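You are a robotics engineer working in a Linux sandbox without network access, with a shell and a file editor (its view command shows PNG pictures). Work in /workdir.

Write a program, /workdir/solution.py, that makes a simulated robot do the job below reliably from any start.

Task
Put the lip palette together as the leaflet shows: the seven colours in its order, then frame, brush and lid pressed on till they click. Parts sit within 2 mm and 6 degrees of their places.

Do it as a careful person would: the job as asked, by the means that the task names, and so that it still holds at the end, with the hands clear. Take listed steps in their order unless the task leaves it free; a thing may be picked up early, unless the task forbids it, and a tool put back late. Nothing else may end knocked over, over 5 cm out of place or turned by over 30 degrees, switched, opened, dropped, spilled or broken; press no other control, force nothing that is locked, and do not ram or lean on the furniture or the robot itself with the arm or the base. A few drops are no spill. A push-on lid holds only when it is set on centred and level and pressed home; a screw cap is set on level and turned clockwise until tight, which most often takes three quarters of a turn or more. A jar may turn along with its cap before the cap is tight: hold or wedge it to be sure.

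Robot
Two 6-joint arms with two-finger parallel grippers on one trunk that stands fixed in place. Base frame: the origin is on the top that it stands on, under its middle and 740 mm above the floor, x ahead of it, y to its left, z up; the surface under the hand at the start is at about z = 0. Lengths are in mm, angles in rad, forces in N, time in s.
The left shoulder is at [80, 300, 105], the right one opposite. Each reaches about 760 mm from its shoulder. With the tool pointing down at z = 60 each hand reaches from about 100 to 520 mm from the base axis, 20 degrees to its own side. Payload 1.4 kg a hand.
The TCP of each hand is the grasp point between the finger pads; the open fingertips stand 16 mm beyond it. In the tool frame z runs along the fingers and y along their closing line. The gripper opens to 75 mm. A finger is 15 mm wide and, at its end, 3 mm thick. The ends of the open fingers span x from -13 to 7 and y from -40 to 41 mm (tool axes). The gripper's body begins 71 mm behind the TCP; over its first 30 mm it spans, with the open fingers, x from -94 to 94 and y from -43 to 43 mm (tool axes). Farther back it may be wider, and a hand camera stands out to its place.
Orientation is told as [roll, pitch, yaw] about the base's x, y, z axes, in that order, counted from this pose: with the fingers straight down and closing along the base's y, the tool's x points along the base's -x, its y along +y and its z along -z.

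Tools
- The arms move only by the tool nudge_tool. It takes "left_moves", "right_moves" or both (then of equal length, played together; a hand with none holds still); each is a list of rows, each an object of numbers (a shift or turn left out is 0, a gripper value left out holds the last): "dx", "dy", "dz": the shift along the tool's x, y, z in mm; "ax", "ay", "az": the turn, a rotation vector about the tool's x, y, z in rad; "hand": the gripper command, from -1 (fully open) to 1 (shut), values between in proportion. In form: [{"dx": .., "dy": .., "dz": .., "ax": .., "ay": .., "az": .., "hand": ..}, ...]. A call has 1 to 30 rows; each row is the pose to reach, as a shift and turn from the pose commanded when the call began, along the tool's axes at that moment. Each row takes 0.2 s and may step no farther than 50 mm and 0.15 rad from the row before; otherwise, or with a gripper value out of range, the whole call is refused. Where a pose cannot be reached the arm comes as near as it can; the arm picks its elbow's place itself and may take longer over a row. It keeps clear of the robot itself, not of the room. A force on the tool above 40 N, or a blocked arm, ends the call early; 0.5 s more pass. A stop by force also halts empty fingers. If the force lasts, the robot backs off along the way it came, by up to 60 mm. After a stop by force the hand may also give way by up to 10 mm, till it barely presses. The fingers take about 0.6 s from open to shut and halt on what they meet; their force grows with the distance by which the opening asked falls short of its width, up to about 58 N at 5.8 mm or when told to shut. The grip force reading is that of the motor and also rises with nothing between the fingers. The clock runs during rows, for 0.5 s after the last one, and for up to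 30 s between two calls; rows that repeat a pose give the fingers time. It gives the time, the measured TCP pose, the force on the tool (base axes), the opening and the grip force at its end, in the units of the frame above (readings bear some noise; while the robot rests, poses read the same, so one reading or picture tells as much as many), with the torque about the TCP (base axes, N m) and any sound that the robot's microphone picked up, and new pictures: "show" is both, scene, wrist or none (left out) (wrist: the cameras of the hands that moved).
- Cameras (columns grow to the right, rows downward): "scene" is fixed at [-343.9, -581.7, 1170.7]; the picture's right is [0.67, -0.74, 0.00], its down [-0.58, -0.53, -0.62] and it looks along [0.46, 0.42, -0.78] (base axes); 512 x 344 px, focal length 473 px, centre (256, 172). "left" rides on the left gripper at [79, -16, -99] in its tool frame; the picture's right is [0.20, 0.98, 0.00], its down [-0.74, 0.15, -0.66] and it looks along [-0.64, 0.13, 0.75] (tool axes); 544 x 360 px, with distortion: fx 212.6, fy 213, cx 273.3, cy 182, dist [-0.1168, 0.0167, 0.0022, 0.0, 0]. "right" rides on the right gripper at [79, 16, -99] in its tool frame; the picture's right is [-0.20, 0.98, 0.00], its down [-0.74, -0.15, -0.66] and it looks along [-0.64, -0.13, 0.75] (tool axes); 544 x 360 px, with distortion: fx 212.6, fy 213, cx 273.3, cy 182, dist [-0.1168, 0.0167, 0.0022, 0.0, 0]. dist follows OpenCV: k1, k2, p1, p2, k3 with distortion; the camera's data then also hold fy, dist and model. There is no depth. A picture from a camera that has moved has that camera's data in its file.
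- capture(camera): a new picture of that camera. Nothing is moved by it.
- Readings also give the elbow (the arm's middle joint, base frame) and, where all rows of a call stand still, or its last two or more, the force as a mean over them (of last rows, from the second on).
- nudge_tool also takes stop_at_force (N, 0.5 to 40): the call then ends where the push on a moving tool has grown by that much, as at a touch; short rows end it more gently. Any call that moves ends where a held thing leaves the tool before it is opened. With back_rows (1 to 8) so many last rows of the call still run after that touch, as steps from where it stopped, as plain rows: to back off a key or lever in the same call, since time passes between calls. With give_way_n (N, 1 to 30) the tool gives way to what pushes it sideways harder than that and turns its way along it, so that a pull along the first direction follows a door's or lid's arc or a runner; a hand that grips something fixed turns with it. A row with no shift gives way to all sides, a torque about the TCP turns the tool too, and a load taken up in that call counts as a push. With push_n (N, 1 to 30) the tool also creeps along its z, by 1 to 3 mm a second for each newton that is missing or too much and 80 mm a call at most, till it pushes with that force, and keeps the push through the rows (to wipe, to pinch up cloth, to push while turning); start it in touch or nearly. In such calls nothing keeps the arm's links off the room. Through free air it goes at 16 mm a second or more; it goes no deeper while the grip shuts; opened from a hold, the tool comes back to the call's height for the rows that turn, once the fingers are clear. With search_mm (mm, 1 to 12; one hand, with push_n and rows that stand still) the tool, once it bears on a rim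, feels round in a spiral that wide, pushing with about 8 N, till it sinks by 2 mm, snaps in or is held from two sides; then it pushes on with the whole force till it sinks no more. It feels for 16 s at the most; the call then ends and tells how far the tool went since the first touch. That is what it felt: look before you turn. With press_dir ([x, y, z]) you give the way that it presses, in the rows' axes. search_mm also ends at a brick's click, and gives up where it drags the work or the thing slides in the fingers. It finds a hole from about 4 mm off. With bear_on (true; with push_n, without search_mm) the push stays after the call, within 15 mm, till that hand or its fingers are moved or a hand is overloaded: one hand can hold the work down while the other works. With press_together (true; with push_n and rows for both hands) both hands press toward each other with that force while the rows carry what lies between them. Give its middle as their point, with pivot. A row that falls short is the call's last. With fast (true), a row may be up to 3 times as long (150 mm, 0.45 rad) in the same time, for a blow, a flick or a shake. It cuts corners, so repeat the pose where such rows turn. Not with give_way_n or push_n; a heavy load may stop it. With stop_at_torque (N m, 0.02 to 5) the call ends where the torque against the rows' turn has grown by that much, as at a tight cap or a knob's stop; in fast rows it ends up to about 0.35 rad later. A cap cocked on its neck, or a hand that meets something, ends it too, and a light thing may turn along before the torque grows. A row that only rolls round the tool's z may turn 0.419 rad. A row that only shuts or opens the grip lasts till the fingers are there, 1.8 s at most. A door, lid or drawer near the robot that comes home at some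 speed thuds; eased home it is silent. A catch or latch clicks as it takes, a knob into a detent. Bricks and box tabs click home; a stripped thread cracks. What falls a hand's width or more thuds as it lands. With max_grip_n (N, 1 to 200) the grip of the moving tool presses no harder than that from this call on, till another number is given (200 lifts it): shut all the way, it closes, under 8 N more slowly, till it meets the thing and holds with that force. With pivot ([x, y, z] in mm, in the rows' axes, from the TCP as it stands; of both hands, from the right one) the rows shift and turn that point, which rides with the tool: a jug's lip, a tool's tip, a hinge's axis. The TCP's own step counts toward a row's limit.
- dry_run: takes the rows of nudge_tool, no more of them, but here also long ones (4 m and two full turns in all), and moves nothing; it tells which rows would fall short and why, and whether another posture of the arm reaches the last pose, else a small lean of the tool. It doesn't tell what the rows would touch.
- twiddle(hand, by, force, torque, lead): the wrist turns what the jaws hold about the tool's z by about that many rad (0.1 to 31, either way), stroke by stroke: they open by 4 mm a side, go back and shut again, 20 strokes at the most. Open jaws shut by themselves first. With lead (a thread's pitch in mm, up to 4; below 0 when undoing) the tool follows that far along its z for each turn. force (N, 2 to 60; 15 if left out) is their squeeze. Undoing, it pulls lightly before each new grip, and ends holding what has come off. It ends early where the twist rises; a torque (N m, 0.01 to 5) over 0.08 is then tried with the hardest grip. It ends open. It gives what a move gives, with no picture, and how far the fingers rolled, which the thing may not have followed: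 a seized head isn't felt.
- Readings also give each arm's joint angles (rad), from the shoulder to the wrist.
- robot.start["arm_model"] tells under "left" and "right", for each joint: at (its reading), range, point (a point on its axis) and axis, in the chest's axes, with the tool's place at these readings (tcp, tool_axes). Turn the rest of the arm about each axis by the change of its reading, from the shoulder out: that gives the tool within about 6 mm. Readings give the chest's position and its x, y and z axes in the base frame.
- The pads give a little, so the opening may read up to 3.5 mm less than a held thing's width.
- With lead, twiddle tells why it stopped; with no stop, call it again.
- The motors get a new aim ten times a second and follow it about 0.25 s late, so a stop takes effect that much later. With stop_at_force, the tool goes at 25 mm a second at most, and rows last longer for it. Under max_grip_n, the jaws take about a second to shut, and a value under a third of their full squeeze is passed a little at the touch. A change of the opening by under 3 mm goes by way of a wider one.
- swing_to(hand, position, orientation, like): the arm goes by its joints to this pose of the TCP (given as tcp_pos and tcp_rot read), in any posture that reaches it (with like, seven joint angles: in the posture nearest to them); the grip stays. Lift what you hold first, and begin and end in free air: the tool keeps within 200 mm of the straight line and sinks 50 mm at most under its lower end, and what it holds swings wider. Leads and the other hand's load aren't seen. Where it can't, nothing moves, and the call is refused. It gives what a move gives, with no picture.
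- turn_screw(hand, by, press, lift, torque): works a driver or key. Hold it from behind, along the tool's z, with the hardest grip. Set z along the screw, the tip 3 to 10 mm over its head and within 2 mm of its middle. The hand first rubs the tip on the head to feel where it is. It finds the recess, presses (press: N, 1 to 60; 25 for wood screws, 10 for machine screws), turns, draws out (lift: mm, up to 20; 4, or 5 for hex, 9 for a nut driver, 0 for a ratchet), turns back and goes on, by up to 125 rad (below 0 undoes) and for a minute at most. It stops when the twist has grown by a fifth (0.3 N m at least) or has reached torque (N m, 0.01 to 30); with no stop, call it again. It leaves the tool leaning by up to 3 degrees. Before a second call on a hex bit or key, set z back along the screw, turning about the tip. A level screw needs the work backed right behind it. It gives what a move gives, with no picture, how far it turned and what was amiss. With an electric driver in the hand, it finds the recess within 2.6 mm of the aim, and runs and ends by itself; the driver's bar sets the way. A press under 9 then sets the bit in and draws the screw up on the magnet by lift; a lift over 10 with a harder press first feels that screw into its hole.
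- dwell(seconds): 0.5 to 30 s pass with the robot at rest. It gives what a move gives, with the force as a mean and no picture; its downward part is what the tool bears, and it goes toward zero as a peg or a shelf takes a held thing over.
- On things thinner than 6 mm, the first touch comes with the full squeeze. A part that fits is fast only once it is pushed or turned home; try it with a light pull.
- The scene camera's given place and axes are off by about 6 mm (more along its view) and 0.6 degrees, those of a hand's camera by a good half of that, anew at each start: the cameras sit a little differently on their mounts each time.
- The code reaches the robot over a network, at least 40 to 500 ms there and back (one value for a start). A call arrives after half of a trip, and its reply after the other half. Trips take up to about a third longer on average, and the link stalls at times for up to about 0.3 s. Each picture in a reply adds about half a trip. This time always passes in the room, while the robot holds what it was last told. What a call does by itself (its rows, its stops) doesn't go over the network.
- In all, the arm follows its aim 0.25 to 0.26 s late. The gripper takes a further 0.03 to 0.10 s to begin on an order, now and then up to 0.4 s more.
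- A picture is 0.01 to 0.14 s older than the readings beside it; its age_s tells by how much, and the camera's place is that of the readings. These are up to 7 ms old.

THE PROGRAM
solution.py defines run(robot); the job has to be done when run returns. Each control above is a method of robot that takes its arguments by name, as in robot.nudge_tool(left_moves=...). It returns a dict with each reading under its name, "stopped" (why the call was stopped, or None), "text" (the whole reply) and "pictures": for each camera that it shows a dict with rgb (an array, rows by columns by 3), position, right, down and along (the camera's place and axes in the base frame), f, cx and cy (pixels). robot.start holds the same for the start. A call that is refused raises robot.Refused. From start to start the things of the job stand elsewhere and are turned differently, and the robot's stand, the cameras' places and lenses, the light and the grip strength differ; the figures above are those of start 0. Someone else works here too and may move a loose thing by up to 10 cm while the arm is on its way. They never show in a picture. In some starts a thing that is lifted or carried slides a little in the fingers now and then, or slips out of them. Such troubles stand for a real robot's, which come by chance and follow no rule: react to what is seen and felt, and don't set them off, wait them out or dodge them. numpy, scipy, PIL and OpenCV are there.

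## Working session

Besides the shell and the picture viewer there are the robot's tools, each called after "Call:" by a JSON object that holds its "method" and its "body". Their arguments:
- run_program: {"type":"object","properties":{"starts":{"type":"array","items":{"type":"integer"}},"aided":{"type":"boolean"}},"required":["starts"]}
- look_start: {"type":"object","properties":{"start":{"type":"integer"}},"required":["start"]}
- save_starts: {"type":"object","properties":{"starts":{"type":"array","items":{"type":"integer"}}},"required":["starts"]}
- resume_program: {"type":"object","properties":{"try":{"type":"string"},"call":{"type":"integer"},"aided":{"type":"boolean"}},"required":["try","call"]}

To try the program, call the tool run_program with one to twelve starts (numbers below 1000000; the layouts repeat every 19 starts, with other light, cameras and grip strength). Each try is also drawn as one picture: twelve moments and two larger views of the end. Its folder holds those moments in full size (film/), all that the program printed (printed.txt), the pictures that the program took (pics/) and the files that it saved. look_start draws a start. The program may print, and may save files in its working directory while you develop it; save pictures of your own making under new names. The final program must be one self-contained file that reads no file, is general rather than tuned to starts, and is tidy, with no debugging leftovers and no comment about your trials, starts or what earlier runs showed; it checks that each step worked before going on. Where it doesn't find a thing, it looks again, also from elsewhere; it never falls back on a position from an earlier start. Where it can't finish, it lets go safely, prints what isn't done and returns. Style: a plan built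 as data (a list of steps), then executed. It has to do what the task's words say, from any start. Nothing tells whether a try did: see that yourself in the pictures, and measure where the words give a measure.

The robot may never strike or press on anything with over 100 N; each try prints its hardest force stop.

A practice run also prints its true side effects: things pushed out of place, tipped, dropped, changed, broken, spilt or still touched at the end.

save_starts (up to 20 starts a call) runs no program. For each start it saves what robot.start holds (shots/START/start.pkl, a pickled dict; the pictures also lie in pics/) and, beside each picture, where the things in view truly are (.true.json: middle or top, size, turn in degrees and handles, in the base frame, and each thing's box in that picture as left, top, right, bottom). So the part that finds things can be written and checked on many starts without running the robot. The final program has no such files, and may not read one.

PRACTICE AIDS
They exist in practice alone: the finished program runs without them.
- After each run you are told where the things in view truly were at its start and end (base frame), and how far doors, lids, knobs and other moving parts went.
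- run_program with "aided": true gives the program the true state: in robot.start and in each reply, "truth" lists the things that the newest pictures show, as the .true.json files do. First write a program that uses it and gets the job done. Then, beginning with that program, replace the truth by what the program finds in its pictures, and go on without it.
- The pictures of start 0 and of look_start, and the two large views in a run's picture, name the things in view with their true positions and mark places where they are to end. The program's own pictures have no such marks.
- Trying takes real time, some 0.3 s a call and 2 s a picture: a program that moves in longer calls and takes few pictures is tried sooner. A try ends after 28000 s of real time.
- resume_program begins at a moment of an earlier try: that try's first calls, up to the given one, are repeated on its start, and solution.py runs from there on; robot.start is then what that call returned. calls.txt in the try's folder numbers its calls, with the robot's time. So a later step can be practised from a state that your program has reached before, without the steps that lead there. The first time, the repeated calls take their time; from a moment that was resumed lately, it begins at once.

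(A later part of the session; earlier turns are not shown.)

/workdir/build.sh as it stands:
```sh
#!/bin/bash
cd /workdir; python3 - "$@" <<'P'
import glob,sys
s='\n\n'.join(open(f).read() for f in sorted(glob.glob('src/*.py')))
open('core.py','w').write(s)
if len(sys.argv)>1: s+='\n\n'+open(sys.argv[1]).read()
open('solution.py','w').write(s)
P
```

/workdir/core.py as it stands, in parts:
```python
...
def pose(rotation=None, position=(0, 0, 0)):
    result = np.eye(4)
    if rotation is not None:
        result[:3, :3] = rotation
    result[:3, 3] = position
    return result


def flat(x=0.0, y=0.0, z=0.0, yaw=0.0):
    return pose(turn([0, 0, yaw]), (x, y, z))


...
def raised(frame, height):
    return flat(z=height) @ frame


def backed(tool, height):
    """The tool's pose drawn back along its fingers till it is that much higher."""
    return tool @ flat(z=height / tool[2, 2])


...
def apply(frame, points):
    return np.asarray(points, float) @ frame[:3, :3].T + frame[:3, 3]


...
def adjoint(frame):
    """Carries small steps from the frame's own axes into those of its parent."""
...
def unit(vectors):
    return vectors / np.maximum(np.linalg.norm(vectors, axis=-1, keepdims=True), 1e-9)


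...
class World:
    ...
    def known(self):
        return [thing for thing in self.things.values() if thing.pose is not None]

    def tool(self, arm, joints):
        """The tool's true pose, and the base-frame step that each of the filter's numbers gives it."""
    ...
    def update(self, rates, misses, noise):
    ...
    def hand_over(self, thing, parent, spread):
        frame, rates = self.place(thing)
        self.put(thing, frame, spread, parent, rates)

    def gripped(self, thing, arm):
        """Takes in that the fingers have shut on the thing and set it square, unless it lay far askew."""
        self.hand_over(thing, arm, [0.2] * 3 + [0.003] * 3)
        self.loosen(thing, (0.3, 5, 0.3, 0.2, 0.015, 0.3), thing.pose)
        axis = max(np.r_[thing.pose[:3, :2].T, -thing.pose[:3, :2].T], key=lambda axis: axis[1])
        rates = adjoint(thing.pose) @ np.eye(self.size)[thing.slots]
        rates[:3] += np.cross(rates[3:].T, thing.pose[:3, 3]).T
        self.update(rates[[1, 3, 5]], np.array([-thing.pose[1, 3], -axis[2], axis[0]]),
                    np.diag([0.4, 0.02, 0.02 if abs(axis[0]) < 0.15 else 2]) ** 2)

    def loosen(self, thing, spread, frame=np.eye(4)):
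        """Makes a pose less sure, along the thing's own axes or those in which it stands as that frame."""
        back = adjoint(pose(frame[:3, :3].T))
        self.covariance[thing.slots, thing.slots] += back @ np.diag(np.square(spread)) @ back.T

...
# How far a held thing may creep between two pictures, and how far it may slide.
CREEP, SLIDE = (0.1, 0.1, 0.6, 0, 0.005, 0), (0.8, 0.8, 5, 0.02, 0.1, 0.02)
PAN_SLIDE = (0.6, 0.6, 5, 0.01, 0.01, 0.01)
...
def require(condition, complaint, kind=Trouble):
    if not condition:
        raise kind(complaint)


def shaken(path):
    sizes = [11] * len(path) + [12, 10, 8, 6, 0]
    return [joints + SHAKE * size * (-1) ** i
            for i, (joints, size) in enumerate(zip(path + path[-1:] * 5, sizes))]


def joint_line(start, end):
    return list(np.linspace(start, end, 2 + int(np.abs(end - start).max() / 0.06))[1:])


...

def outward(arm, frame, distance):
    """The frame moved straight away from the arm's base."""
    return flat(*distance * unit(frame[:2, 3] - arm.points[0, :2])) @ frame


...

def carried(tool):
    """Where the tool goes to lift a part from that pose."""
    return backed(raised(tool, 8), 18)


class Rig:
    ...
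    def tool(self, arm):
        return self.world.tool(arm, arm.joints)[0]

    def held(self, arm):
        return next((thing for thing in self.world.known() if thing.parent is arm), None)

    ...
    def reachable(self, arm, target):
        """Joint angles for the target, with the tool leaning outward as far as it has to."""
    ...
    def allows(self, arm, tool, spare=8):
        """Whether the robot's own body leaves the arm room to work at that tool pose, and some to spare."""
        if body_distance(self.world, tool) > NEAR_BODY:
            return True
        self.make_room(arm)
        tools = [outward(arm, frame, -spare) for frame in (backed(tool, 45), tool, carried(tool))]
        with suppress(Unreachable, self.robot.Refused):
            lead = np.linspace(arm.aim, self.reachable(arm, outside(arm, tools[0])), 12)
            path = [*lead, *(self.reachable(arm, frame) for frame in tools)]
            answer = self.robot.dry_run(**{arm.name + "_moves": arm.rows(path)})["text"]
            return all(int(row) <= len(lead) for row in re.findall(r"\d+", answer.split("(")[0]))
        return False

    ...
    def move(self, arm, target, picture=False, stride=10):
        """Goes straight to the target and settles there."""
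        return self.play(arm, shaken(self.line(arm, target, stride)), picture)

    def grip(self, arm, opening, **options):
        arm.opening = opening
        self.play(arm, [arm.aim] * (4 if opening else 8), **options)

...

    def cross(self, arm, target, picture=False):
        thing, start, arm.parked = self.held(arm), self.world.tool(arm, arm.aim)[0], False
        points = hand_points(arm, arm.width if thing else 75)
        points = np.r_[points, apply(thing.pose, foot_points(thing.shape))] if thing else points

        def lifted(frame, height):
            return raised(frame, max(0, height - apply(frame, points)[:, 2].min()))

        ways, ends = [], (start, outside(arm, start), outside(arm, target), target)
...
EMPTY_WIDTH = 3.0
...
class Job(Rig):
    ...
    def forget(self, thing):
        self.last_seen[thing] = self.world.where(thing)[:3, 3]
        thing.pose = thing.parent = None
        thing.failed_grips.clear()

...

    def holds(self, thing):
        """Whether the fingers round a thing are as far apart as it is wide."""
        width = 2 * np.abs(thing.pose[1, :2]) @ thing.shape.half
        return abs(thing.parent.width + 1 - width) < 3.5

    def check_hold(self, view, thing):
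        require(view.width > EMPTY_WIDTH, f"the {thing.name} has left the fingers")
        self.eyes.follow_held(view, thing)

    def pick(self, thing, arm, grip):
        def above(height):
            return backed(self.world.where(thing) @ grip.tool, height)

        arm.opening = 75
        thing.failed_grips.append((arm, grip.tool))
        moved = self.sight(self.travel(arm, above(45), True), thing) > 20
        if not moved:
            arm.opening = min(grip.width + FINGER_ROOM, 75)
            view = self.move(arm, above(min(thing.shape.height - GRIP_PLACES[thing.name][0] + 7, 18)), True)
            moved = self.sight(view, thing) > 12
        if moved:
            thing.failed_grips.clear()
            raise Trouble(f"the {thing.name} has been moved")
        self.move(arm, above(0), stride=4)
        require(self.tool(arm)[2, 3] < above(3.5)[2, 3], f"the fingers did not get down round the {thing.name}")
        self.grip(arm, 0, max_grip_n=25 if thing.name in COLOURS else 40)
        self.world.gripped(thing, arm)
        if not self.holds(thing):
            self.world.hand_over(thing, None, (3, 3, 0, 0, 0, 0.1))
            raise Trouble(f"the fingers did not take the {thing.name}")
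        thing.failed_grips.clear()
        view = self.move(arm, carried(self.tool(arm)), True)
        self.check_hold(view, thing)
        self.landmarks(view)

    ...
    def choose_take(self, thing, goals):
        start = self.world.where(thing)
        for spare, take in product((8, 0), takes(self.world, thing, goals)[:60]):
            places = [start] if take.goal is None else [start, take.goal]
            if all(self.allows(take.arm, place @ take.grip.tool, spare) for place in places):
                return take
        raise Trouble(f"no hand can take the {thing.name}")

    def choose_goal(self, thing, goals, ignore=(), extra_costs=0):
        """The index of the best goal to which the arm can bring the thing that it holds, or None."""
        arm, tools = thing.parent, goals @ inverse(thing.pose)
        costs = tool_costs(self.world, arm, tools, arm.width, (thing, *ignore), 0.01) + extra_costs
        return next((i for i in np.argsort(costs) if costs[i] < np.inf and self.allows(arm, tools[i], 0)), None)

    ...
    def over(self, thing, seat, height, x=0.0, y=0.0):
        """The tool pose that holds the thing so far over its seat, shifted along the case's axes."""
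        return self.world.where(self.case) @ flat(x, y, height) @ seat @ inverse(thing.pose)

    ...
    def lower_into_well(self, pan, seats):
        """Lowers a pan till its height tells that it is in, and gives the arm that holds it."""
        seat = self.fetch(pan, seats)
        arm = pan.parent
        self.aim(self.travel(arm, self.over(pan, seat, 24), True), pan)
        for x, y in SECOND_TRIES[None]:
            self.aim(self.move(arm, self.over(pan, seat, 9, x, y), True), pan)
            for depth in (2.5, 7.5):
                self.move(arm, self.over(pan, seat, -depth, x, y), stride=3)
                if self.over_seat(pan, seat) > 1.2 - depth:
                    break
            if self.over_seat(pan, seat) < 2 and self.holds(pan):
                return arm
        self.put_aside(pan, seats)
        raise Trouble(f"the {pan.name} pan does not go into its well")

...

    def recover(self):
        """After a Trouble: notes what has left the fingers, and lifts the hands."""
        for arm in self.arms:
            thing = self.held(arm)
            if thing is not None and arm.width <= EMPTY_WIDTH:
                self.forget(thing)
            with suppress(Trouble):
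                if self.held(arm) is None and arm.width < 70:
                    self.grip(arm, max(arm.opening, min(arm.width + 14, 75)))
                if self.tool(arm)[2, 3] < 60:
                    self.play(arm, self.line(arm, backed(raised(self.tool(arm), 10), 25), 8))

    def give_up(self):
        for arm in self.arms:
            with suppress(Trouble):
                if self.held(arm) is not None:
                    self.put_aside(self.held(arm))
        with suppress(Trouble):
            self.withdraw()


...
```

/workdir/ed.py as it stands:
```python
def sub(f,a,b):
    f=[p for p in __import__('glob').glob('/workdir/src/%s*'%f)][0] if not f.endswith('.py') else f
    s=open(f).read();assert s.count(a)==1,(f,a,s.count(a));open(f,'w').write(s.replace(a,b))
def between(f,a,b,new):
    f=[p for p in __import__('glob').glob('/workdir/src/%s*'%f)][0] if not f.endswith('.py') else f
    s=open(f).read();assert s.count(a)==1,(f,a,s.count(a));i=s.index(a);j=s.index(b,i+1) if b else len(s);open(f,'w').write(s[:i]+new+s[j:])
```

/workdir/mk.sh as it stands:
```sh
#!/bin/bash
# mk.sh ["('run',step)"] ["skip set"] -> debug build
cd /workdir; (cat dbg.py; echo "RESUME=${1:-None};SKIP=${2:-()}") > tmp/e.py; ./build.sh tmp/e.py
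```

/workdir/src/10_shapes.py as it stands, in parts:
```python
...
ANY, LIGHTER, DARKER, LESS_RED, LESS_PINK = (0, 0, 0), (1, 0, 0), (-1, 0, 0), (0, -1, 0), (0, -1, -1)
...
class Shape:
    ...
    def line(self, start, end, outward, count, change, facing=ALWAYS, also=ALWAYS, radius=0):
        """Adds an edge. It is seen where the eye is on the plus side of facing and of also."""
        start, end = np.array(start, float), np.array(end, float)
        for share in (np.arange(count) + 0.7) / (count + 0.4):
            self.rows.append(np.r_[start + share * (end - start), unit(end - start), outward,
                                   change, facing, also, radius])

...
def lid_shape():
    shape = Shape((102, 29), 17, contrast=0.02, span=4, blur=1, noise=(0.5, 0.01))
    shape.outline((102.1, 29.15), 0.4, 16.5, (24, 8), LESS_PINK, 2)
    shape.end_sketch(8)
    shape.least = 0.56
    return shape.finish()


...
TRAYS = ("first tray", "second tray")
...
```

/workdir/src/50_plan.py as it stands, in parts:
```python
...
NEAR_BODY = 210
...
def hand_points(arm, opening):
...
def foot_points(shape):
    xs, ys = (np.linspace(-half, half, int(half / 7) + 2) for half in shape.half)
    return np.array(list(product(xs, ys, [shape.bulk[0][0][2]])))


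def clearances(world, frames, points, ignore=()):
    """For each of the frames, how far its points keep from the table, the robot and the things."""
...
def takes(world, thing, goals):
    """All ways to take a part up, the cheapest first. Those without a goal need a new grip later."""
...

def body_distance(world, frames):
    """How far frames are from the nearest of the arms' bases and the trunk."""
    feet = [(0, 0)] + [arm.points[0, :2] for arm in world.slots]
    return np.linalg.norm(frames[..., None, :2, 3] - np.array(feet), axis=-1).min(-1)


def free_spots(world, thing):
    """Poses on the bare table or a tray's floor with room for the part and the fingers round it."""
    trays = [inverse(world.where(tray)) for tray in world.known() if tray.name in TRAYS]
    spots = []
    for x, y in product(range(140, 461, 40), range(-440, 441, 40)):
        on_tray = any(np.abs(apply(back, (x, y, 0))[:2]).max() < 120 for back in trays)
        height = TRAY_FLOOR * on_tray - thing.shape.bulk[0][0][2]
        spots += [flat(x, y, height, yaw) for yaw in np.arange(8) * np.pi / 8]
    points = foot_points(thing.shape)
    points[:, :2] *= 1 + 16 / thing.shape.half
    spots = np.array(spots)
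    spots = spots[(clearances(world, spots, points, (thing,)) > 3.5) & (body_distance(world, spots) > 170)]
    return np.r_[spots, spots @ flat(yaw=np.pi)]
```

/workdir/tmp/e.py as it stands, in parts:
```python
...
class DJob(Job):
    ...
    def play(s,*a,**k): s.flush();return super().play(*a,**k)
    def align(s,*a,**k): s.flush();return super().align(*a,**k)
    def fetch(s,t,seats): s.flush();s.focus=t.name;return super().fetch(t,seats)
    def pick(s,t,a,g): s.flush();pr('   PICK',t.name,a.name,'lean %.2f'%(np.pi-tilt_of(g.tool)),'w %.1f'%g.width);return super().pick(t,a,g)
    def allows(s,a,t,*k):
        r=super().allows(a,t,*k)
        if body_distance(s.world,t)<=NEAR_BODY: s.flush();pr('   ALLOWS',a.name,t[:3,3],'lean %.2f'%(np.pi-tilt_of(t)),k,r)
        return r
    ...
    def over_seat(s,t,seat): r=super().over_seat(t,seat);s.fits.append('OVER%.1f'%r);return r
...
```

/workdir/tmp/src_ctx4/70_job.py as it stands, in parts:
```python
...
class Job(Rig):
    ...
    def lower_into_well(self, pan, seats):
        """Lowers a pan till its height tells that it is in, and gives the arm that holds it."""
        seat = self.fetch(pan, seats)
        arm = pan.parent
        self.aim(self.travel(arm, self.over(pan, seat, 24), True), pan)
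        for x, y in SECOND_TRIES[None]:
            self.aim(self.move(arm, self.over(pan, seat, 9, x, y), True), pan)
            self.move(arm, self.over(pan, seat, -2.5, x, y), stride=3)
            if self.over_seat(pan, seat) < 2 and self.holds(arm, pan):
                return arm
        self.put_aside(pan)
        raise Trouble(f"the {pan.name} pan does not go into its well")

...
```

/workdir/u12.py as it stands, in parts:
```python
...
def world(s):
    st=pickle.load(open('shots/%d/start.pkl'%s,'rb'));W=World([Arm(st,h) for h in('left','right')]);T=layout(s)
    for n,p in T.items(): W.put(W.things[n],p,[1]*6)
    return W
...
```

```bash
cd /workdir && cp -r src tmp/src_ctx5 && cat > tmp/ed1.py <<'E'
import sys;sys.path.insert(0,'/workdir')
from ed import *
# 1 recover
between('70','    def recover(self):','    def give_up',
'''    def recover(self):
        """After a Trouble: notes what has left the fingers, and lifts the hands."""
        for arm in self.arms:
            with suppress(Trouble):
                if self.held(arm) is not None:
                    self.grip(arm, 0)
            if self.held(arm) is not None and arm.width <= EMPTY_WIDTH:
                self.forget(self.held(arm))
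            with suppress(Trouble):
                if self.held(arm) is None and arm.width < 70:
                    self.grip(arm, max(arm.opening, min(arm.width + 14, 75)))
                if self.tool(arm)[2, 3] < 60:
                    self.play(arm, self.line(arm, backed(raised(self.tool(arm), 10), 25), 8))

''')
# 2 outside
between('50','def body_distance','def free_spots',
'''def from_body(world, frames):
    """The level vectors to the frames from the nearest of the trunk and the arms' bases."""
    ways = frames[..., None, :2, 3] - np.array([(0, 0)] + [arm.points[0, :2] for arm in world.slots])
    nearest = np.linalg.norm(ways, axis=-1).argmin(-1)
    return np.take_along_axis(ways, nearest[..., None, None], -2)[..., 0, :]


def body_distance(world, frames):
    return np.linalg.norm(from_body(world, frames), axis=-1)


def outward(world, frame, distance):
    return flat(*distance * unit(from_body(world, frame))) @ frame


def outside(world, frame):
    """The frame moved as far from the robot's body as the hand needs to turn freely."""
    for _ in range(4):
        frame = outward(world, frame, max(0, NEAR_BODY - body_distance(world, frame)))
    return frame


''')
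between('60','def outward(arm','def carried','')
sub('60','tools = [outward(arm, frame, -spare)','tools = [outward(self.world, frame, -spare)')
sub('60','self.reachable(arm, outside(arm, tools[0]))','self.reachable(arm, outside(self.world, tools[0]))')
between('60','    def cross(self',None,
'''    def way(self, arm, target):
        """The joint rows from over the tool's place to the target that keep best clear; None if none does."""
        thing, start = self.held(arm), self.world.tool(arm, arm.aim)[0]
        points = hand_points(arm, arm.width if thing else 75)
        points = np.r_[points, apply(thing.pose, foot_points(thing.shape))] if thing else points

        def lifted(frame, height):
            return raised(frame, max(0, height - apply(frame, points)[:, 2].min()))

        best, widest, ends = None, -2, (start, outside(self.world, start), outside(self.world, target), target)
        for height, radius in product((30, 42, 60, 90), (None, 320, 250)):
            with suppress(Unreachable):
                stops = [self.reachable(arm, lifted(frame, height)) for frame in ends]
                if radius:
                    middle = self.world.tool(arm, np.mean(stops[1:3], 0))[0]
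                    middle[:2, 3] = arm.points[0, :2] + radius * unit(middle[:2, 3] - arm.points[0, :2])
                    stops.insert(2, self.reachable(arm, lifted(middle, height)))
                path = stops[:1] + sum(map(joint_line, stops, stops[1:]), [])
                frames = np.array([self.world.tool(arm, joints)[0] for joints in path])
                gap = clearances(self.world, frames, points, (arm,)).min()
                if gap > widest:
                    best, widest = path + joint_line(path[-1], self.reachable(arm, target)), gap
            if widest >= 9:
                break
        return best

    def cross(self, arm, target, picture=False):
        path = self.way(arm, target)
        require(path, f"the {arm.name} arm has no free way to {target[:3, 3].round()}", Unreachable)
        rise, arm.parked = self.line(arm, self.world.tool(arm, path[0])[0]), False
        if arm.astray:
            self.play(arm, rise)
            self.align(arm)
            rise = []
        return self.play(arm, rise + path[1:-1] + shaken(path[-1:]), picture)
''')
between('70','        return next((i for i in np.argsort(costs)','    def fetch',
'''        for index in np.argsort(costs)[:min((costs < np.inf).sum(), 40)]:
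            if self.way(arm, raised(tools[index], 24)) and self.allows(arm, tools[index], 0):
                return index
        return None

''')
# 3 holds
between('70','    def holds(self','    def check_hold',
'''    def holds(self, thing, spare=3.5):
        """Whether the fingers round a thing are as far apart as it is wide."""
        width = 2 * thing.shape.half[np.abs(thing.pose[1, :2]).argmax()]
        return -3.5 < thing.parent.width + 1 - width < spare

''')
sub('70','        if not self.holds(thing):\n            self.world.hand_over','        if not self.holds(thing, 10):\n            self.world.hand_over')
between('40','    def gripped(self','    def loosen',
'''    def gripped(self, thing, arm):
        """Takes in that the fingers have shut on the thing and set it square."""
        self.hand_over(thing, arm, [0.2] * 3 + [0.003] * 3)
        axis = max(np.r_[thing.pose[:3, :2].T, -thing.pose[:3, :2].T], key=lambda axis: axis[1])
        self.loosen(thing, (0.3 + 15 * abs(axis[0]), 5, 0.3, 0.2, 0.015, 0.3 + abs(axis[0])), thing.pose)
        rates = adjoint(thing.pose) @ np.eye(self.size)[thing.slots]
        rates[:3] += np.cross(rates[3:].T, thing.pose[:3, 3]).T
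        self.update(rates[[1, 3, 5]], np.array([-thing.pose[1, 3], -axis[2], np.arcsin(axis[0])]),
                    np.diag([0.4, 0.02, 0.02 + 0.1 * abs(axis[0])]) ** 2)

''')
# 4
sub('70','takes(self.world, thing, goals)[:60]','takes(self.world, thing, goals)')
# 5
between('70','            for depth in (2.5, 7.5):','            if self.over_seat(pan, seat) < 2 and',
'''            self.move(arm, self.over(pan, seat, -2.5, x, y), stride=3)
            if not -1.3 < self.over_seat(pan, seat) < 0.8:
                self.move(arm, self.over(pan, seat, -7, x, y), stride=3)
''')
# 6
sub('10','(24, 8), LESS_PINK','(24, 20), LESS_PINK')
sub('55','(0.8, 0.8, 5, 0.02, 0.1, 0.02)','(4, 0.8, 5, 0.02, 0.1, 0.02)')
E
python3 tmp/ed1.py && ./mk.sh && python3 -c "import core" && cat u12.py | head -40; cat w7.py
```

```text
from lab import *
import json
def layout(s):
    T={}
    for c in('scene','left','right'):
        for t in json.load(open('shots/%d/pics/000_%s.true.json'%(s,c)))['things']:
            n=TN[t['name']];T[n]=flat(*t['centre'][:2],t['centre'][2] if n=='brush' else t['foot_top_z'][0],np.radians(t['yaw']))
    for r in TRUTH:
        if r.endswith('start%d'%s): T.update(truth(r))
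    if 'leaflet' in T: T['leaflet']=T['leaflet']@flat(0,-96)
    return T
SEATS={**{c:pan_seats(i) for i,c in enumerate('beige gold orange pink red purple brown'.split())},**COVER_SEATS}
def world(s):
    st=pickle.load(open('shots/%d/start.pkl'%s,'rb'));W=World([Arm(st,h) for h in('left','right')]);T=layout(s)
    for n,p in T.items(): W.put(W.things[n],p,[1]*6)
    return W
if __name__=='__main__':
  for s in range(19):
    W=world(s);o=[];t0=time.time();case=W.things['case']
    for n,seats in SEATS.items():
        t=W.things[n];goals=W.where(case)@seats
        if t.pose is None: o.append(n[:3]+'?');continue
        d=n[:3]
        for k in range(3):
            ts=takes(W,t,goals)
            if not ts: d+=' NONE';break
            k=ts[0];d+=' %s%.1f'%(k.arm.name[0],k.cost);lean=np.arccos(-k.grip.tool[2,2])
            if lean>.2: d+='(%.1f)'%lean
            if k.goal is not None: break
            spots=free_spots(W,t);c=np.linalg.norm(spots[:,:2,3]-W.where(t)[:2,3],axis=1)/300+onward_costs(W,t,spots,goals)+tool_costs(W,k.arm,spots@k.grip.tool,k.grip.width,(t,),.01)
            W.put(t,spots[c.argmin()],[1]*6);d+=' via(%d,%d)/%d'%(*spots[c.argmin()][:2,3],len(spots))
        t.pose=None;o.append(d)
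    print(s,'|'.join(o),round(time.time()-t0),flush=True)
from lab import *
import sys
def lid(n,m,c=0.02):
    shape = Shape((102, 29), 17, contrast=c, span=4, blur=1, noise=(0.5, 0.01))
    shape.outline((102.1, 29.15), 0.4, 16.5, (n, m), LESS_PINK, 2)
    shape.end_sketch(8);return shape.finish()
S=[lid(24,8),lid(24,20)]
for run in sys.argv[1:]:
    L=pickle.load(open(glob.glob('runs/%s*'%run)[0]+'/log.pkl','rb'))
    for i in fitted(run,'lid'):
        if i<40: continue
        v=getview(run,i);_,p,g,ok=v.F['lid'];held=50<v.width<60
        if np.linalg.norm(p[:3,3])>230: continue
        bl=[(f[1],lo-(2.5,2.5,0),hi+2.5) for n,f in v.F.items() if n!='lid' for lo,hi in f[0].solids];o=[]
        for s in S:
            a=v.locate(s,g,SEARCH_SLACK*1.5,bl);b=v.locate(s,g,SEARCH_SLACK+np.diag(np.array((4,.8,5,.02,.1,.02) if held else (7,4,.3,.002,.002,.04))**2),bl)
            if a and b: d=step_between(g,b.pose);o.append('q%.2f m%2.0f > q%.2f m%2.0f %s [%5.1f %5.1f %5.1f]'%(a.quality,a.merit,b.quality,b.merit,'BEATS' if beats(b,a) else '     ',d[0],d[2],np.degrees(d[4])))
        print(run[4:],i,'H' if held else ' ',' | '.join(o))
```

```bash
cd /workdir && python3 - <<'E'
from ed import *
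between('55','        if near is not None and np.linalg.norm(point - near[:2]) > 160:','            if not (on_tray or',
'''        away = None if near is None else np.linalg.norm(point - near[:2])
        if near is not None and away > 160:
            return False
        for other in set(self.world.known()) - view.missed - {thing}:
            on_tray = (other.name in TRAYS) != (thing.name in TRAYS) and thing.name != "leaflet"
            on_case = other.name == "case" and near is not None and away < 45
''')
E
./mk.sh && python3 u12.py 2>&1 | cut -c1-200 | tail -20
```

```text
0 bei l0.0|gol l0.0|ora l0.0|pin l1.2|red l0.0|pur l0.3|bro l0.3|fra r3.7|bru r0.0|lid r0.0 12
1 bei l1.2|gol l0.1|ora l0.3|pin l0.4|red l1.1|pur l1.3(0.2)|bro l2.9(0.4)|fra r3.4|bru r0.1|lid r0.0 13
2 bei l0.0|gol l1.2|ora l0.0|pin l0.0|red l0.0|pur l0.3|bro l0.4|fra l0.6|bru r0.3|lid r0.3 13
3 bei l0.5|gol l0.0|ora l0.3|pin l0.0|red l0.0|pur l0.0|bro l0.0|fra l3.3|bru r2.9(0.4)|lid l0.5 12
4 bei l0.0|gol l0.0|ora l0.0|pin l0.0|red l0.0|pur l0.0|bro l2.9(0.4)|fra l0.0|bru l0.3|lid l0.0 12
5 bei l0.3|gol l0.1|ora l5.2(0.2)|pin l0.0|red l0.0|pur l0.7|bro l0.0|fra r3.3|bru r0.3|lid r0.0 11
6 bei l5.0 via(180,160)/676 r0.0|gol r0.2|ora r0.0|pin r2.4(0.2)|red l0.3|pur l1.5|bro l0.0|fra r0.0|bru r0.0|lid r0.0 15
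7 bei r0.0|gol r4.6(0.4)|ora r1.3(0.2)|pin l5.0 via(260,120)/1028 r0.1|red r0.0|pur r0.0|bro r0.1|fra r3.6|bru r0.0|lid r0.0 15
8 bei r0.0|gol l0.3|ora l0.0|pin r0.0|red l0.0|pur l0.0|bro l0.0|fra r3.3|bru r0.0|lid r0.0 13
9 bei r1.4|gol l3.2(0.4)|ora l1.7|pin l0.0|red l0.6|pur l0.0|bro l0.0|fra r3.7|bru r0.0|lid r0.0 14
10 bei l0.6|gol l0.3|ora l0.0|pin l0.0|red l0.0|pur l0.0|bro l0.0|fra r2.6|bru r0.0|lid r0.0 10
11 bei l0.0|gol r0.0|ora r0.0|pin r0.0|red r0.0|pur l1.5|bro l1.1|fra r2.0|bru r0.0|lid r0.0 12
12 bei l1.3(0.2)|gol l1.3(0.2)|ora l7.9 via(140,120)/728 r0.0|pin l0.3|red l0.0|pur l0.0|bro l0.0|fra r3.2|bru r0.0|lid r0.0 15
13 bei l0.0|gol l5.3 via(260,200)/938 l0.0|ora l0.0|pin l0.0|red l0.0|pur l0.1|bro r0.0|fra r1.7|bru r0.0|lid r0.0 15
14 bei l0.0|gol l0.0|ora r2.9(0.4)|pin r0.3|red l0.2|pur?|bro l1.3(0.2)|fra r3.3|bru r0.2|lid r0.2 12
15 bei l0.0|gol l0.0|ora l0.0|pin l0.0|red l0.2|pur l0.0|bro l0.0|fra r3.4|bru r0.5|lid r0.3 15
16 bei l0.0|gol l0.0|ora l0.0|pin l0.0|red l0.0|pur l0.0|bro l0.0|fra l5.0 via(180,80)/436 l0.0|bru r5.0 via(300,-80)/746 l0.3|lid l1.2 12
17 bei l0.0|gol l0.0|ora l0.1|pin l0.0|red l0.0|pur l0.2|bro l0.3|fra l0.0|bru l0.8|lid l0.0 11
18 bei l0.0|gol l0.0|ora l0.0|pin r0.0|red l0.0|pur l1.5|bro r0.0|fra r3.2|bru r0.0|lid r0.0 13
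```

Call:
{"method": "run_program", "body": {"starts": [26,27,28,29,30,32,33,34,54,36,37], "aided": true}}

```text
start 26: the program ran to its end; ended at 768 s after 191 calls; force stops 0; side effects: none; picture: runs/025_start26/film.png
truly, at the start (base frame, mm): palette case middle [233.0, -192.0, 5.0], turned -168.0 degrees; beige colour pan middle [284.0, -51.0, 7.0], turned -116.0 degrees; gold colour pan middle [201.0, 182.0, 7.0], turned 19.0 degrees; orange colour pan middle [415.0, 47.0, 12.0], turned -171.0 degrees; pink colour pan middle [309.0, 307.0, 7.0], turned -155.0 degrees; red colour pan middle [255.0, 63.0, 12.0], turned -137.0 degrees; purple colour pan middle [247.0, -108.0, 7.0], turned 158.0 degrees; brown colour pan middle [448.0, -121.0, 7.0], turned 37.0 degrees; palette frame middle [269.0, -395.0, 15.0], turned -90.0 degrees; lip brush middle [433.0, -395.0, 19.0], turned -90.0 degrees; clear palette lid middle [359.0, -395.0, 13.0], turned -90.0 degrees; cover tray middle [345.0, -395.0, 10.0], turned -90.0 degrees; refill tray middle [331.0, 121.0, 5.0], turned -102.0 degrees; palette leaflet middle [621.0, -139.0, 133.0], turned -88.0 degrees
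truly, at the end (base frame, mm): palette case middle [233.0, -192.0, 5.0], turned -168.0 degrees; beige colour pan middle [313.0, -181.0, 12.0], turned -168.0 degrees; gold colour pan middle [287.0, -186.0, 12.0], turned 12.0 degrees; orange colour pan middle [261.0, -192.0, 12.0], turned 12.0 degrees; pink colour pan middle [234.0, -198.0, 12.0], turned -168.0 degrees; red colour pan middle [208.0, -204.0, 12.0], turned -168.0 degrees; purple colour pan middle [181.0, -210.0, 12.0], turned -168.0 degrees; brown colour pan middle [155.0, -215.0, 12.0], turned 12.0 degrees; palette frame middle [233.0, -192.0, 15.0], turned -168.0 degrees; lip brush middle [229.0, -175.0, 24.0], turned -167.0 degrees; clear palette lid middle [233.0, -192.0, 24.0], turned 12.0 degrees; cover tray middle [345.0, -395.0, 10.0], turned -90.0 degrees
lay: the orange has been moved
The palette is put together.

start 27: the program ran to its end; ended at 641 s after 164 calls; force stops 0; side effects: none; picture: runs/025_start27/film.png
truly, at the start (base frame, mm): palette case middle [173.0, -1.0, 5.0], turned -137.0 degrees; beige colour pan middle [331.0, -118.0, 7.0], turned 58.0 degrees; gold colour pan middle [432.0, 171.0, 12.0], turned -169.0 degrees; orange colour pan middle [320.0, 214.0, 12.0], turned 37.0 degrees; pink colour pan middle [369.0, -47.0, 7.0], turned -114.0 degrees; red colour pan middle [171.0, 141.0, 7.0], turned 24.0 degrees; purple colour pan middle [365.0, 389.0, 7.0], turned -88.0 degrees; brown colour pan middle [163.0, 206.0, 7.0], turned -112.0 degrees; palette frame middle [272.0, -288.0, 15.0], turned -89.0 degrees; lip brush middle [435.0, -285.0, 19.0], turned -89.0 degrees; clear palette lid middle [362.0, -286.0, 13.0], turned -89.0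 degrees; refill tray middle [354.0, 252.0, 5.0], turned -88.0 degrees; cover tray middle [348.0, -286.0, 10.0], turned -89.0 degrees; palette leaflet middle [597.0, -29.0, 133.0], turned -89.0 degrees
truly, at the end (base frame, mm): palette case middle [173.0, -1.0, 5.0], turned -137.0 degrees; beige colour pan middle [236.0, 50.0, 12.0], turned 43.0 degrees; gold colour pan middle [217.0, 32.0, 12.0], turned 43.0 degrees; orange colour pan middle [197.0, 13.0, 12.0], turned -137.0 degrees; pink colour pan middle [177.0, -5.0, 12.0], turned -137.0 degrees; red colour pan middle [158.0, -24.0, 12.0], turned -137.0 degrees; purple colour pan middle [138.0, -42.0, 12.0], turned 43.0 degrees; brown colour pan middle [118.0, -61.0, 12.0], turned -138.0 degrees; palette frame middle [261.0, -80.0, 10.0], turned -157.0 degrees; lip brush middle [435.0, -285.0, 19.0], turned -89.0 degrees; clear palette lid middle [362.0, -286.0, 13.0], turned -89.0 degrees; cover tray middle [348.0, -286.0, 10.0], turned -89.0 degrees; refill tray middle [354.0, 252.0, 5.0], turned -88.0 degrees
press_on: the right arm has no free way to [117.  32.  50.]
press_on: the right arm has no free way to [117.  32.  50.]
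press_on: the right arm has no free way to [117.  32.  50.]
press_on: the right arm has no free way to [117.  32.  50.]
press_on: the right arm has no free way to [117.  32.  50.]
press_on: the right arm has no free way to [117.  32.  50.]
press_on: the right arm has no free way to [117.  32.  50.]
press_on: the right arm has no free way to [117.  32.  50.]
press_on: the right arm has no free way to [117.  32.  50.]
Not done: ('press_on', 'frame')

start 28: the program ran to its end; ended at 540 s after 160 calls; force stops 0; side effects: none; picture: runs/025_start28/film.png
truly, at the start (base frame, mm): palette case middle [177.0, 8.0, 5.0], turned -20.0 degrees; beige colour pan middle [150.0, 195.0, 7.0], turned 159.0 degrees; gold colour pan middle [273.0, 274.0, 12.0], turned -54.0 degrees; orange colour pan middle [385.0, 188.0, 12.0], turned -63.0 degrees; pink colour pan middle [372.0, 272.0, 12.0], turned -95.0 degrees; red colour pan middle [201.0, 361.0, 12.0], turned -136.0 degrees; purple colour pan middle [135.0, 460.0, 7.0], turned -76.0 degrees; brown colour pan middle [237.0, 129.0, 7.0], turned 147.0 degrees; palette frame middle [228.0, -218.0, 15.0], turned -96.0 degrees; lip brush middle [391.0, -234.0, 19.0], turned -96.0 degrees; clear palette lid middle [318.0, -227.0, 13.0], turned -96.0 degrees; refill tray middle [295.0, 285.0, 5.0], turned -90.0 degrees; cover tray middle [304.0, -225.0, 10.0], turned -96.0 degrees; palette leaflet middle [560.0, -27.0, 133.0], turned -93.0 degrees
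truly, at the end (base frame, mm): palette case middle [177.0, 8.0, 5.0], turned -20.0 degrees; beige colour pan middle [103.0, 41.0, 12.0], turned 160.0 degrees; gold colour pan middle [129.0, 32.0, 12.0], turned -20.0 degrees; orange colour pan middle [154.0, 23.0, 12.0], turned -20.0 degrees; pink colour pan middle [180.0, 13.0, 12.0], turned 160.0 degrees; red colour pan middle [205.0, 5.0, 12.0], turned 160.0 degrees; purple colour pan middle [231.0, -5.0, 12.0], turned 160.0 degrees; brown colour pan middle [256.0, -14.0, 12.0], turned 159.0 degrees; palette frame middle [222.0, -398.0, 10.0], turned 0.0 degrees; lip brush middle [391.0, -234.0, 19.0], turned -96.0 degrees; clear palette lid middle [318.0, -227.0, 13.0], turned -96.0 degrees; refill tray middle [295.0, 285.0, 5.0], turned -90.0 degrees; cover tray middle [304.0, -225.0, 10.0], turned -96.0 degrees
press_on: the right arm has no free way to [137. -42.  50.]
press_on: the right arm has no free way to [137. -42.  50.]
press_on: the right arm has no free way to [137. -42.  50.]
press_on: the right arm has no free way to [137. -42.  50.]
press_on: the right arm has no free way to [137. -42.  50.]
press_on: the right arm has no free way to [137. -42.  50.]
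press_on: the right arm has no free way to [137. -42.  50.]
press_on: the right arm has no free way to [137. -42.  50.]
press_on: the right arm has no free way to [137. -42.  50.]
Not done: ('press_on', 'frame')

start 29: the program ran to its end; ended at 599 s after 163 calls; force stops 0; side effects: none; picture: runs/025_start29/film.png
truly, at the start (base frame, mm): palette case middle [186.0, 22.0, 5.0], turned -90.0 degrees; beige colour pan middle [392.0, 346.0, 12.0], turned 39.0 degrees; gold colour pan middle [398.0, 29.0, 7.0], turned 13.0 degrees; orange colour pan middle [268.0, 448.0, 7.0], turned 36.0 degrees; pink colour pan middle [277.0, -26.0, 7.0], turned 127.0 degrees; red colour pan middle [256.0, 108.0, 7.0], turned -139.0 degrees; purple colour pan middle [307.0, 39.0, 7.0], turned 171.0 degrees; brown colour pan middle [341.0, 243.0, 12.0], turned 87.0 degrees; palette frame middle [221.0, -255.0, 15.0], turned -97.0 degrees; lip brush middle [383.0, -275.0, 19.0], turned -97.0 degrees; clear palette lid middle [310.0, -266.0, 13.0], turned -97.0 degrees; refill tray middle [295.0, 285.0, 5.0], turned -90.0 degrees; cover tray middle [296.0, -264.0, 10.0], turned -97.0 degrees; palette leaflet middle [565.0, 63.0, 133.0], turned -92.0 degrees
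truly, at the end (base frame, mm): palette case middle [185.0, 22.0, 5.0], turned -90.0 degrees; beige colour pan middle [191.0, 103.0, 12.0], turned -90.0 degrees; gold colour pan middle [191.0, 76.0, 12.0], turned -90.0 degrees; orange colour pan middle [191.0, 49.0, 12.0], turned -90.0 degrees; pink colour pan middle [191.0, 22.0, 12.0], turned 90.0 degrees; red colour pan middle [191.0, -5.0, 12.0], turned 90.0 degrees; purple colour pan middle [191.0, -32.0, 12.0], turned 90.0 degrees; brown colour pan middle [192.0, -59.0, 12.0], turned -90.0 degrees; palette frame middle [185.0, 22.0, 15.0], turned -90.0 degrees; lip brush middle [167.0, 22.0, 24.0], turned -89.0 degrees; clear palette lid middle [185.0, 22.0, 24.0], turned -89.0 degrees; refill tray middle [295.0, 285.0, 5.0], turned -90.0 degrees; cover tray middle [296.0, -264.0, 10.0], turned -97.0 degrees
The palette is put together.

start 30: the program ran to its end; ended at 706 s after 169 calls; force stops 0; side effects: none; picture: runs/025_start30/film.png
truly, at the start (base frame, mm): palette case middle [278.0, -66.0, 5.0], turned -112.0 degrees; beige colour pan middle [205.0, 188.0, 12.0], turned 0.0 degrees; gold colour pan middle [173.0, 127.0, 7.0], turned 173.0 degrees; orange colour pan middle [170.0, -144.0, 7.0], turned -109.0 degrees; pink colour pan middle [406.0, -133.0, 7.0], turned -69.0 degrees; red colour pan middle [180.0, 57.0, 7.0], turned 174.0 degrees; purple colour pan middle [385.0, 266.0, 12.0], turned 113.0 degrees; brown colour pan middle [257.0, 262.0, 12.0], turned -7.0 degrees; palette frame middle [231.0, -326.0, 15.0], turned -88.0 degrees; lip brush middle [394.0, -319.0, 19.0], turned -88.0 degrees; clear palette lid middle [320.0, -322.0, 13.0], turned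 -88.0 degrees; cover tray middle [306.0, -323.0, 10.0], turned -88.0 degrees; refill tray middle [295.0, 235.0, 5.0], turned -78.0 degrees; palette leaflet middle [550.0, -30.0, 133.0], turned -90.0 degrees
truly, at the end (base frame, mm): palette case middle [278.0, -67.0, 5.0], turned -112.0 degrees; beige colour pan middle [314.0, 6.0, 12.0], turned -112.0 degrees; gold colour pan middle [304.0, -18.0, 12.0], turned 68.0 degrees; orange colour pan middle [293.0, -44.0, 12.0], turned -111.0 degrees; pink colour pan middle [283.0, -69.0, 12.0], turned -112.0 degrees; red colour pan middle [273.0, -93.0, 12.0], turned -112.0 degrees; purple colour pan middle [263.0, -119.0, 12.0], turned 68.0 degrees; brown colour pan middle [253.0, -144.0, 12.0], turned -112.0 degrees; palette frame middle [278.0, -67.0, 15.0], turned -112.0 degrees; lip brush middle [261.0, -60.0, 24.0], turned -112.0 degrees; clear palette lid middle [278.0, -67.0, 24.0], turned -112.0 degrees; cover tray middle [306.0, -323.0, 10.0], turned -88.0 degrees; refill tray middle [295.0, 235.0, 5.0], turned -78.0 degrees
The palette is put together.

start 32: the program ran to its end; ended at 654 s after 163 calls; force stops 0; side effects: none; picture: runs/025_start32/film.png
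truly, at the start (base frame, mm): palette case middle [224.0, -82.0, 5.0], turned -5.0 degrees; beige colour pan middle [428.0, 193.0, 12.0], turned 44.0 degrees; gold colour pan middle [253.0, 276.0, 7.0], turned -152.0 degrees; orange colour pan middle [189.0, 160.0, 7.0], turned 50.0 degrees; pink colour pan middle [286.0, 332.0, 7.0], turned -95.0 degrees; red colour pan middle [422.0, 133.0, 12.0], turned 78.0 degrees; purple colour pan middle [330.0, 217.0, 12.0], turned 95.0 degrees; brown colour pan middle [420.0, -226.0, 7.0], turned 5.0 degrees; palette frame middle [221.0, -196.0, 10.0], turned -163.0 degrees; lip brush middle [383.0, -406.0, 19.0], turned -84.0 degrees; clear palette lid middle [310.0, -413.0, 13.0], turned -84.0 degrees; cover tray middle [296.0, -415.0, 10.0], turned -84.0 degrees; refill tray middle [345.0, 135.0, 5.0], turned -90.0 degrees; palette leaflet middle [615.0, -129.0, 133.0], turned -90.0 degrees
truly, at the end (base frame, mm): palette case middle [224.0, -82.0, 5.0], turned -5.0 degrees; beige colour pan middle [144.0, -70.0, 12.0], turned -5.0 degrees; gold colour pan middle [171.0, -72.0, 12.0], turned 175.0 degrees; orange colour pan middle [198.0, -74.0, 12.0], turned -5.0 degrees; pink colour pan middle [225.0, -77.0, 12.0], turned 175.0 degrees; red colour pan middle [252.0, -79.0, 12.0], turned -5.0 degrees; purple colour pan middle [279.0, -81.0, 12.0], turned 175.0 degrees; brown colour pan middle [305.0, -83.0, 12.0], turned -5.0 degrees; palette frame middle [224.0, -82.0, 15.0], turned -5.0 degrees; lip brush middle [223.0, -100.0, 24.0], turned -4.0 degrees; clear palette lid middle [224.0, -82.0, 24.0], turned -5.0 degrees; cover tray middle [296.0, -415.0, 10.0], turned -84.0 degrees
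The palette is put together.

start 33: the program ran to its end; ended at 866 s after 218 calls; force stops 0; side effects: none; picture: runs/025_start33/film.png
truly, at the start (base frame, mm): palette case middle [366.0, 33.0, 5.0], turned -14.0 degrees; beige colour pan middle [425.0, 378.0, 7.0], turned 114.0 degrees; gold colour pan middle [321.0, 218.0, 12.0], turned 94.0 degrees; orange colour pan middle [460.0, -115.0, 7.0], turned -168.0 degrees; pink colour pan middle [380.0, -59.0, 7.0], turned -61.0 degrees; red colour pan middle [231.0, 13.0, 7.0], turned 178.0 degrees; purple colour pan middle [179.0, 377.0, 7.0], turned 128.0 degrees; brown colour pan middle [227.0, -52.0, 7.0], turned -39.0 degrees; palette frame middle [277.0, -272.0, 15.0], turned -91.0 degrees; lip brush middle [440.0, -275.0, 19.0], turned -91.0 degrees; clear palette lid middle [367.0, -274.0, 13.0], turned -91.0 degrees; cover tray middle [353.0, -273.0, 10.0], turned -91.0 degrees; refill tray middle [345.0, 235.0, 5.0], turned -90.0 degrees; palette leaflet middle [592.0, -64.0, 133.0], turned -90.0 degrees
truly, at the end (base frame, mm): palette case middle [367.0, 33.0, 5.0], turned -14.0 degrees; beige colour pan middle [289.0, 59.0, 12.0], turned -14.0 degrees; gold colour pan middle [316.0, 53.0, 12.0], turned 166.0 degrees; orange colour pan middle [342.0, 46.0, 12.0], turned 166.0 degrees; pink colour pan middle [368.0, 39.0, 12.0], turned 166.0 degrees; red colour pan middle [395.0, 33.0, 12.0], turned 166.0 degrees; purple colour pan middle [421.0, 26.0, 12.0], turned -14.0 degrees; brown colour pan middle [447.0, 19.0, 12.0], turned -14.0 degrees; palette frame middle [367.0, 33.0, 15.0], turned -14.0 degrees; lip brush middle [440.0, -275.0, 19.0], turned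 -91.0 degrees; clear palette lid middle [367.0, -274.0, 13.0], turned -91.0 degrees; cover tray middle [353.0, -273.0, 10.0], turned -91.0 degrees; refill tray middle [345.0, 235.0, 5.0], turned -90.0 degrees
lay: the pink pan does not go into its well
lay: the pink has been moved
lay: the pink has been moved
press_on: the brush is not where it was
press_on: the brush is not where it was
press_on: the brush is not where it was
press_on: the brush is not where it was
press_on: the brush is not where it was
press_on: the brush is not where it was
press_on: the brush is not where it was
press_on: the brush is not where it was
press_on: the brush is not where it was
Not done: ('press_on', 'brush')

start 34: the program ran to its end; ended at 638 s after 180 calls; force stops 0; side effects: none; picture: runs/025_start34/film.png
truly, at the start (base frame, mm): palette case middle [283.0, 96.0, 5.0], turned -165.0 degrees; beige colour pan middle [135.0, 78.0, 7.0], turned 79.0 degrees; gold colour pan middle [257.0, 275.0, 12.0], turned 8.0 degrees; orange colour pan middle [347.0, 484.0, 7.0], turned -143.0 degrees; pink colour pan middle [241.0, -58.0, 7.0], turned 70.0 degrees; red colour pan middle [202.0, 282.0, 12.0], turned -34.0 degrees; purple colour pan middle [293.0, 348.0, 12.0], turned -7.0 degrees; brown colour pan middle [179.0, -59.0, 7.0], turned 177.0 degrees; palette frame middle [225.0, -243.0, 15.0], turned -91.0 degrees; lip brush middle [389.0, -245.0, 19.0], turned -91.0 degrees; clear palette lid middle [315.0, -244.0, 13.0], turned -91.0 degrees; refill tray middle [295.0, 285.0, 5.0], turned -90.0 degrees; cover tray middle [301.0, -244.0, 10.0], turned -91.0 degrees; palette leaflet middle [569.0, -64.0, 133.0], turned -89.0 degrees
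truly, at the end (base frame, mm): palette case middle [283.0, 96.0, 5.0], turned -165.0 degrees; beige colour pan middle [363.0, 110.0, 12.0], turned 14.0 degrees; gold colour pan middle [337.0, 104.0, 12.0], turned 14.0 degrees; orange colour pan middle [311.0, 97.0, 12.0], turned -165.0 degrees; pink colour pan middle [284.0, 90.0, 12.0], turned -166.0 degrees; red colour pan middle [258.0, 84.0, 12.0], turned 15.0 degrees; purple colour pan middle [232.0, 77.0, 12.0], turned 15.0 degrees; brown colour pan middle [206.0, 70.0, 12.0], turned 14.0 degrees; palette frame middle [283.0, 96.0, 15.0], turned -165.0 degrees; lip brush middle [279.0, 113.0, 24.0], turned -165.0 degrees; clear palette lid middle [283.0, 96.0, 24.0], turned -165.0 degrees; refill tray middle [295.0, 285.0, 5.0], turned -90.0 degrees; cover tray middle [301.0, -244.0, 10.0], turned -91.0 degrees
lay: the red has been moved
The palette is put together.

start 54: the program ran to its end; ended at 704 s after 231 calls; force stops 0; side effects: none; picture: runs/025_start54/film.png
truly, at the start (base frame, mm): palette case middle [334.0, 188.0, 5.0], turned -66.0 degrees; gold colour pan middle [336.0, 399.0, 12.0], turned -9.0 degrees; orange colour pan middle [430.0, 465.0, 12.0], turned -72.0 degrees; pink colour pan middle [438.0, 126.0, 7.0], turned -169.0 degrees; red colour pan middle [232.0, 268.0, 7.0], turned 142.0 degrees; purple colour pan middle [405.0, 370.0, 12.0], turned 90.0 degrees; brown colour pan middle [90.0, 437.0, 7.0], turned -95.0 degrees; palette frame middle [135.0, 44.0, 10.0], turned 97.0 degrees; lip brush middle [442.0, -101.0, 19.0], turned -95.0 degrees; clear palette lid middle [369.0, -94.0, 13.0], turned -95.0 degrees; refill tray middle [345.0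, 435.0, 5.0], turned -90.0 degrees; cover tray middle [355.0, -93.0, 10.0], turned -95.0 degrees; palette leaflet middle [618.0, 134.0, 133.0], turned -89.0 degrees
truly, at the end (base frame, mm): palette case middle [334.0, 188.0, 5.0], turned -66.0 degrees; beige colour pan middle [306.0, 265.0, 12.0], turned 114.0 degrees; gold colour pan middle [317.0, 240.0, 12.0], turned -66.0 degrees; orange colour pan middle [328.0, 215.0, 12.0], turned 114.0 degrees; pink colour pan middle [339.0, 190.0, 12.0], turned 114.0 degrees; red colour pan middle [350.0, 166.0, 12.0], turned 114.0 degrees; purple colour pan middle [361.0, 141.0, 12.0], turned -66.0 degrees; brown colour pan middle [372.0, 117.0, 12.0], turned 114.0 degrees; palette frame middle [334.0, 188.0, 15.0], turned -66.0 degrees; lip brush middle [317.0, 181.0, 24.0], turned -66.0 degrees; clear palette lid middle [334.0, 188.0, 24.0], turned -66.0 degrees; refill tray middle [345.0, 435.0, 5.0], turned -90.0 degrees
The palette is put together.

start 36: the program ran to its end; ended at 811 s after 191 calls; force stops 0; side effects: none; picture: runs/025_start36/film.png
truly, at the start (base frame, mm): palette case middle [321.0, 279.0, 5.0], turned -88.0 degrees; beige colour pan middle [185.0, 381.0, 7.0], turned 147.0 degrees; gold colour pan middle [159.0, 486.0, 7.0], turned -129.0 degrees; orange colour pan middle [441.0, 480.0, 12.0], turned -145.0 degrees; pink colour pan middle [210.0, 185.0, 7.0], turned -114.0 degrees; red colour pan middle [457.0, 267.0, 7.0], turned -122.0 degrees; purple colour pan middle [364.0, 614.0, 12.0], turned 86.0 degrees; brown colour pan middle [462.0, 200.0, 7.0], turned -132.0 degrees; palette frame middle [144.0, 15.0, 10.0], turned -64.0 degrees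; lip brush middle [453.0, 32.0, 19.0], turned -90.0 degrees; clear palette lid middle [379.0, 32.0, 13.0], turned -90.0 degrees; refill tray middle [352.0, 527.0, 5.0], turned -87.0 degrees; cover tray middle [365.0, 32.0, 10.0], turned -90.0 degrees
truly, at the end (base frame, mm): palette case middle [320.0, 279.0, 5.0], turned -88.0 degrees; beige colour pan middle [323.0, 360.0, 12.0], turned -88.0 degrees; gold colour pan middle [324.0, 333.0, 12.0], turned 92.0 degrees; orange colour pan middle [325.0, 306.0, 12.0], turned 92.0 degrees; pink colour pan middle [326.0, 279.0, 12.0], turned 92.0 degrees; red colour pan middle [326.0, 252.0, 12.0], turned 92.0 degrees; purple colour pan middle [327.0, 225.0, 12.0], turned -88.0 degrees; brown colour pan middle [328.0, 198.0, 12.0], turned 92.0 degrees; palette frame middle [320.0, 279.0, 15.0], turned -88.0 degrees; lip brush middle [302.0, 278.0, 24.0], turned 92.0 degrees; clear palette lid middle [320.0, 279.0, 24.0], turned 92.0 degrees; refill tray middle [352.0, 527.0, 5.0], turned -87.0 degrees
read_leaflet: the leaflet is not legible
press_on: the brush is not where it was
The palette is put together.

start 37: the program ran to its end; ended at 643 s after 158 calls; force stops 0; side effects: none; picture: runs/025_start37/film.png
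truly, at the start (base frame, mm): palette case middle [222.0, -88.0, 5.0], turned -13.0 degrees; beige colour pan middle [371.0, -3.0, 7.0], turned 59.0 degrees; gold colour pan middle [440.0, 67.0, 7.0], turned 35.0 degrees; pink colour pan middle [387.0, -67.0, 7.0], turned -88.0 degrees; red colour pan middle [369.0, 210.0, 12.0], turned 23.0 degrees; purple colour pan middle [425.0, 321.0, 12.0], turned -19.0 degrees; brown colour pan middle [266.0, 41.0, 7.0], turned -75.0 degrees; palette frame middle [276.0, -309.0, 15.0], turned -90.0 degrees; lip brush middle [440.0, -307.0, 19.0], turned -90.0 degrees; clear palette lid middle [366.0, -308.0, 13.0], turned -90.0 degrees; cover tray middle [352.0, -308.0, 10.0], turned -90.0 degrees; refill tray middle [331.0, 233.0, 5.0], turned -92.0 degrees; palette leaflet middle [620.0, 93.0, 133.0], turned -88.0 degrees
truly, at the end (base frame, mm): palette case middle [222.0, -88.0, 5.0], turned -13.0 degrees; beige colour pan middle [144.0, -63.0, 12.0], turned -13.0 degrees; gold colour pan middle [171.0, -69.0, 12.0], turned -13.0 degrees; orange colour pan middle [197.0, -76.0, 12.0], turned 167.0 degrees; pink colour pan middle [224.0, -82.0, 12.0], turned 167.0 degrees; red colour pan middle [250.0, -88.0, 12.0], turned -14.0 degrees; purple colour pan middle [276.0, -94.0, 12.0], turned -14.0 degrees; brown colour pan middle [302.0, -101.0, 12.0], turned 167.0 degrees; palette frame middle [222.0, -88.0, 15.0], turned -13.0 degrees; lip brush middle [218.0, -105.0, 24.0], turned 167.0 degrees; clear palette lid middle [222.0, -88.0, 24.0], turned 167.0 degrees; cover tray middle [352.0, -308.0, 10.0], turned -90.0 degrees; refill tray middle [331.0, 233.0, 5.0], turned -92.0 degrees
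lay: the gold has been moved
The palette is put together.
```

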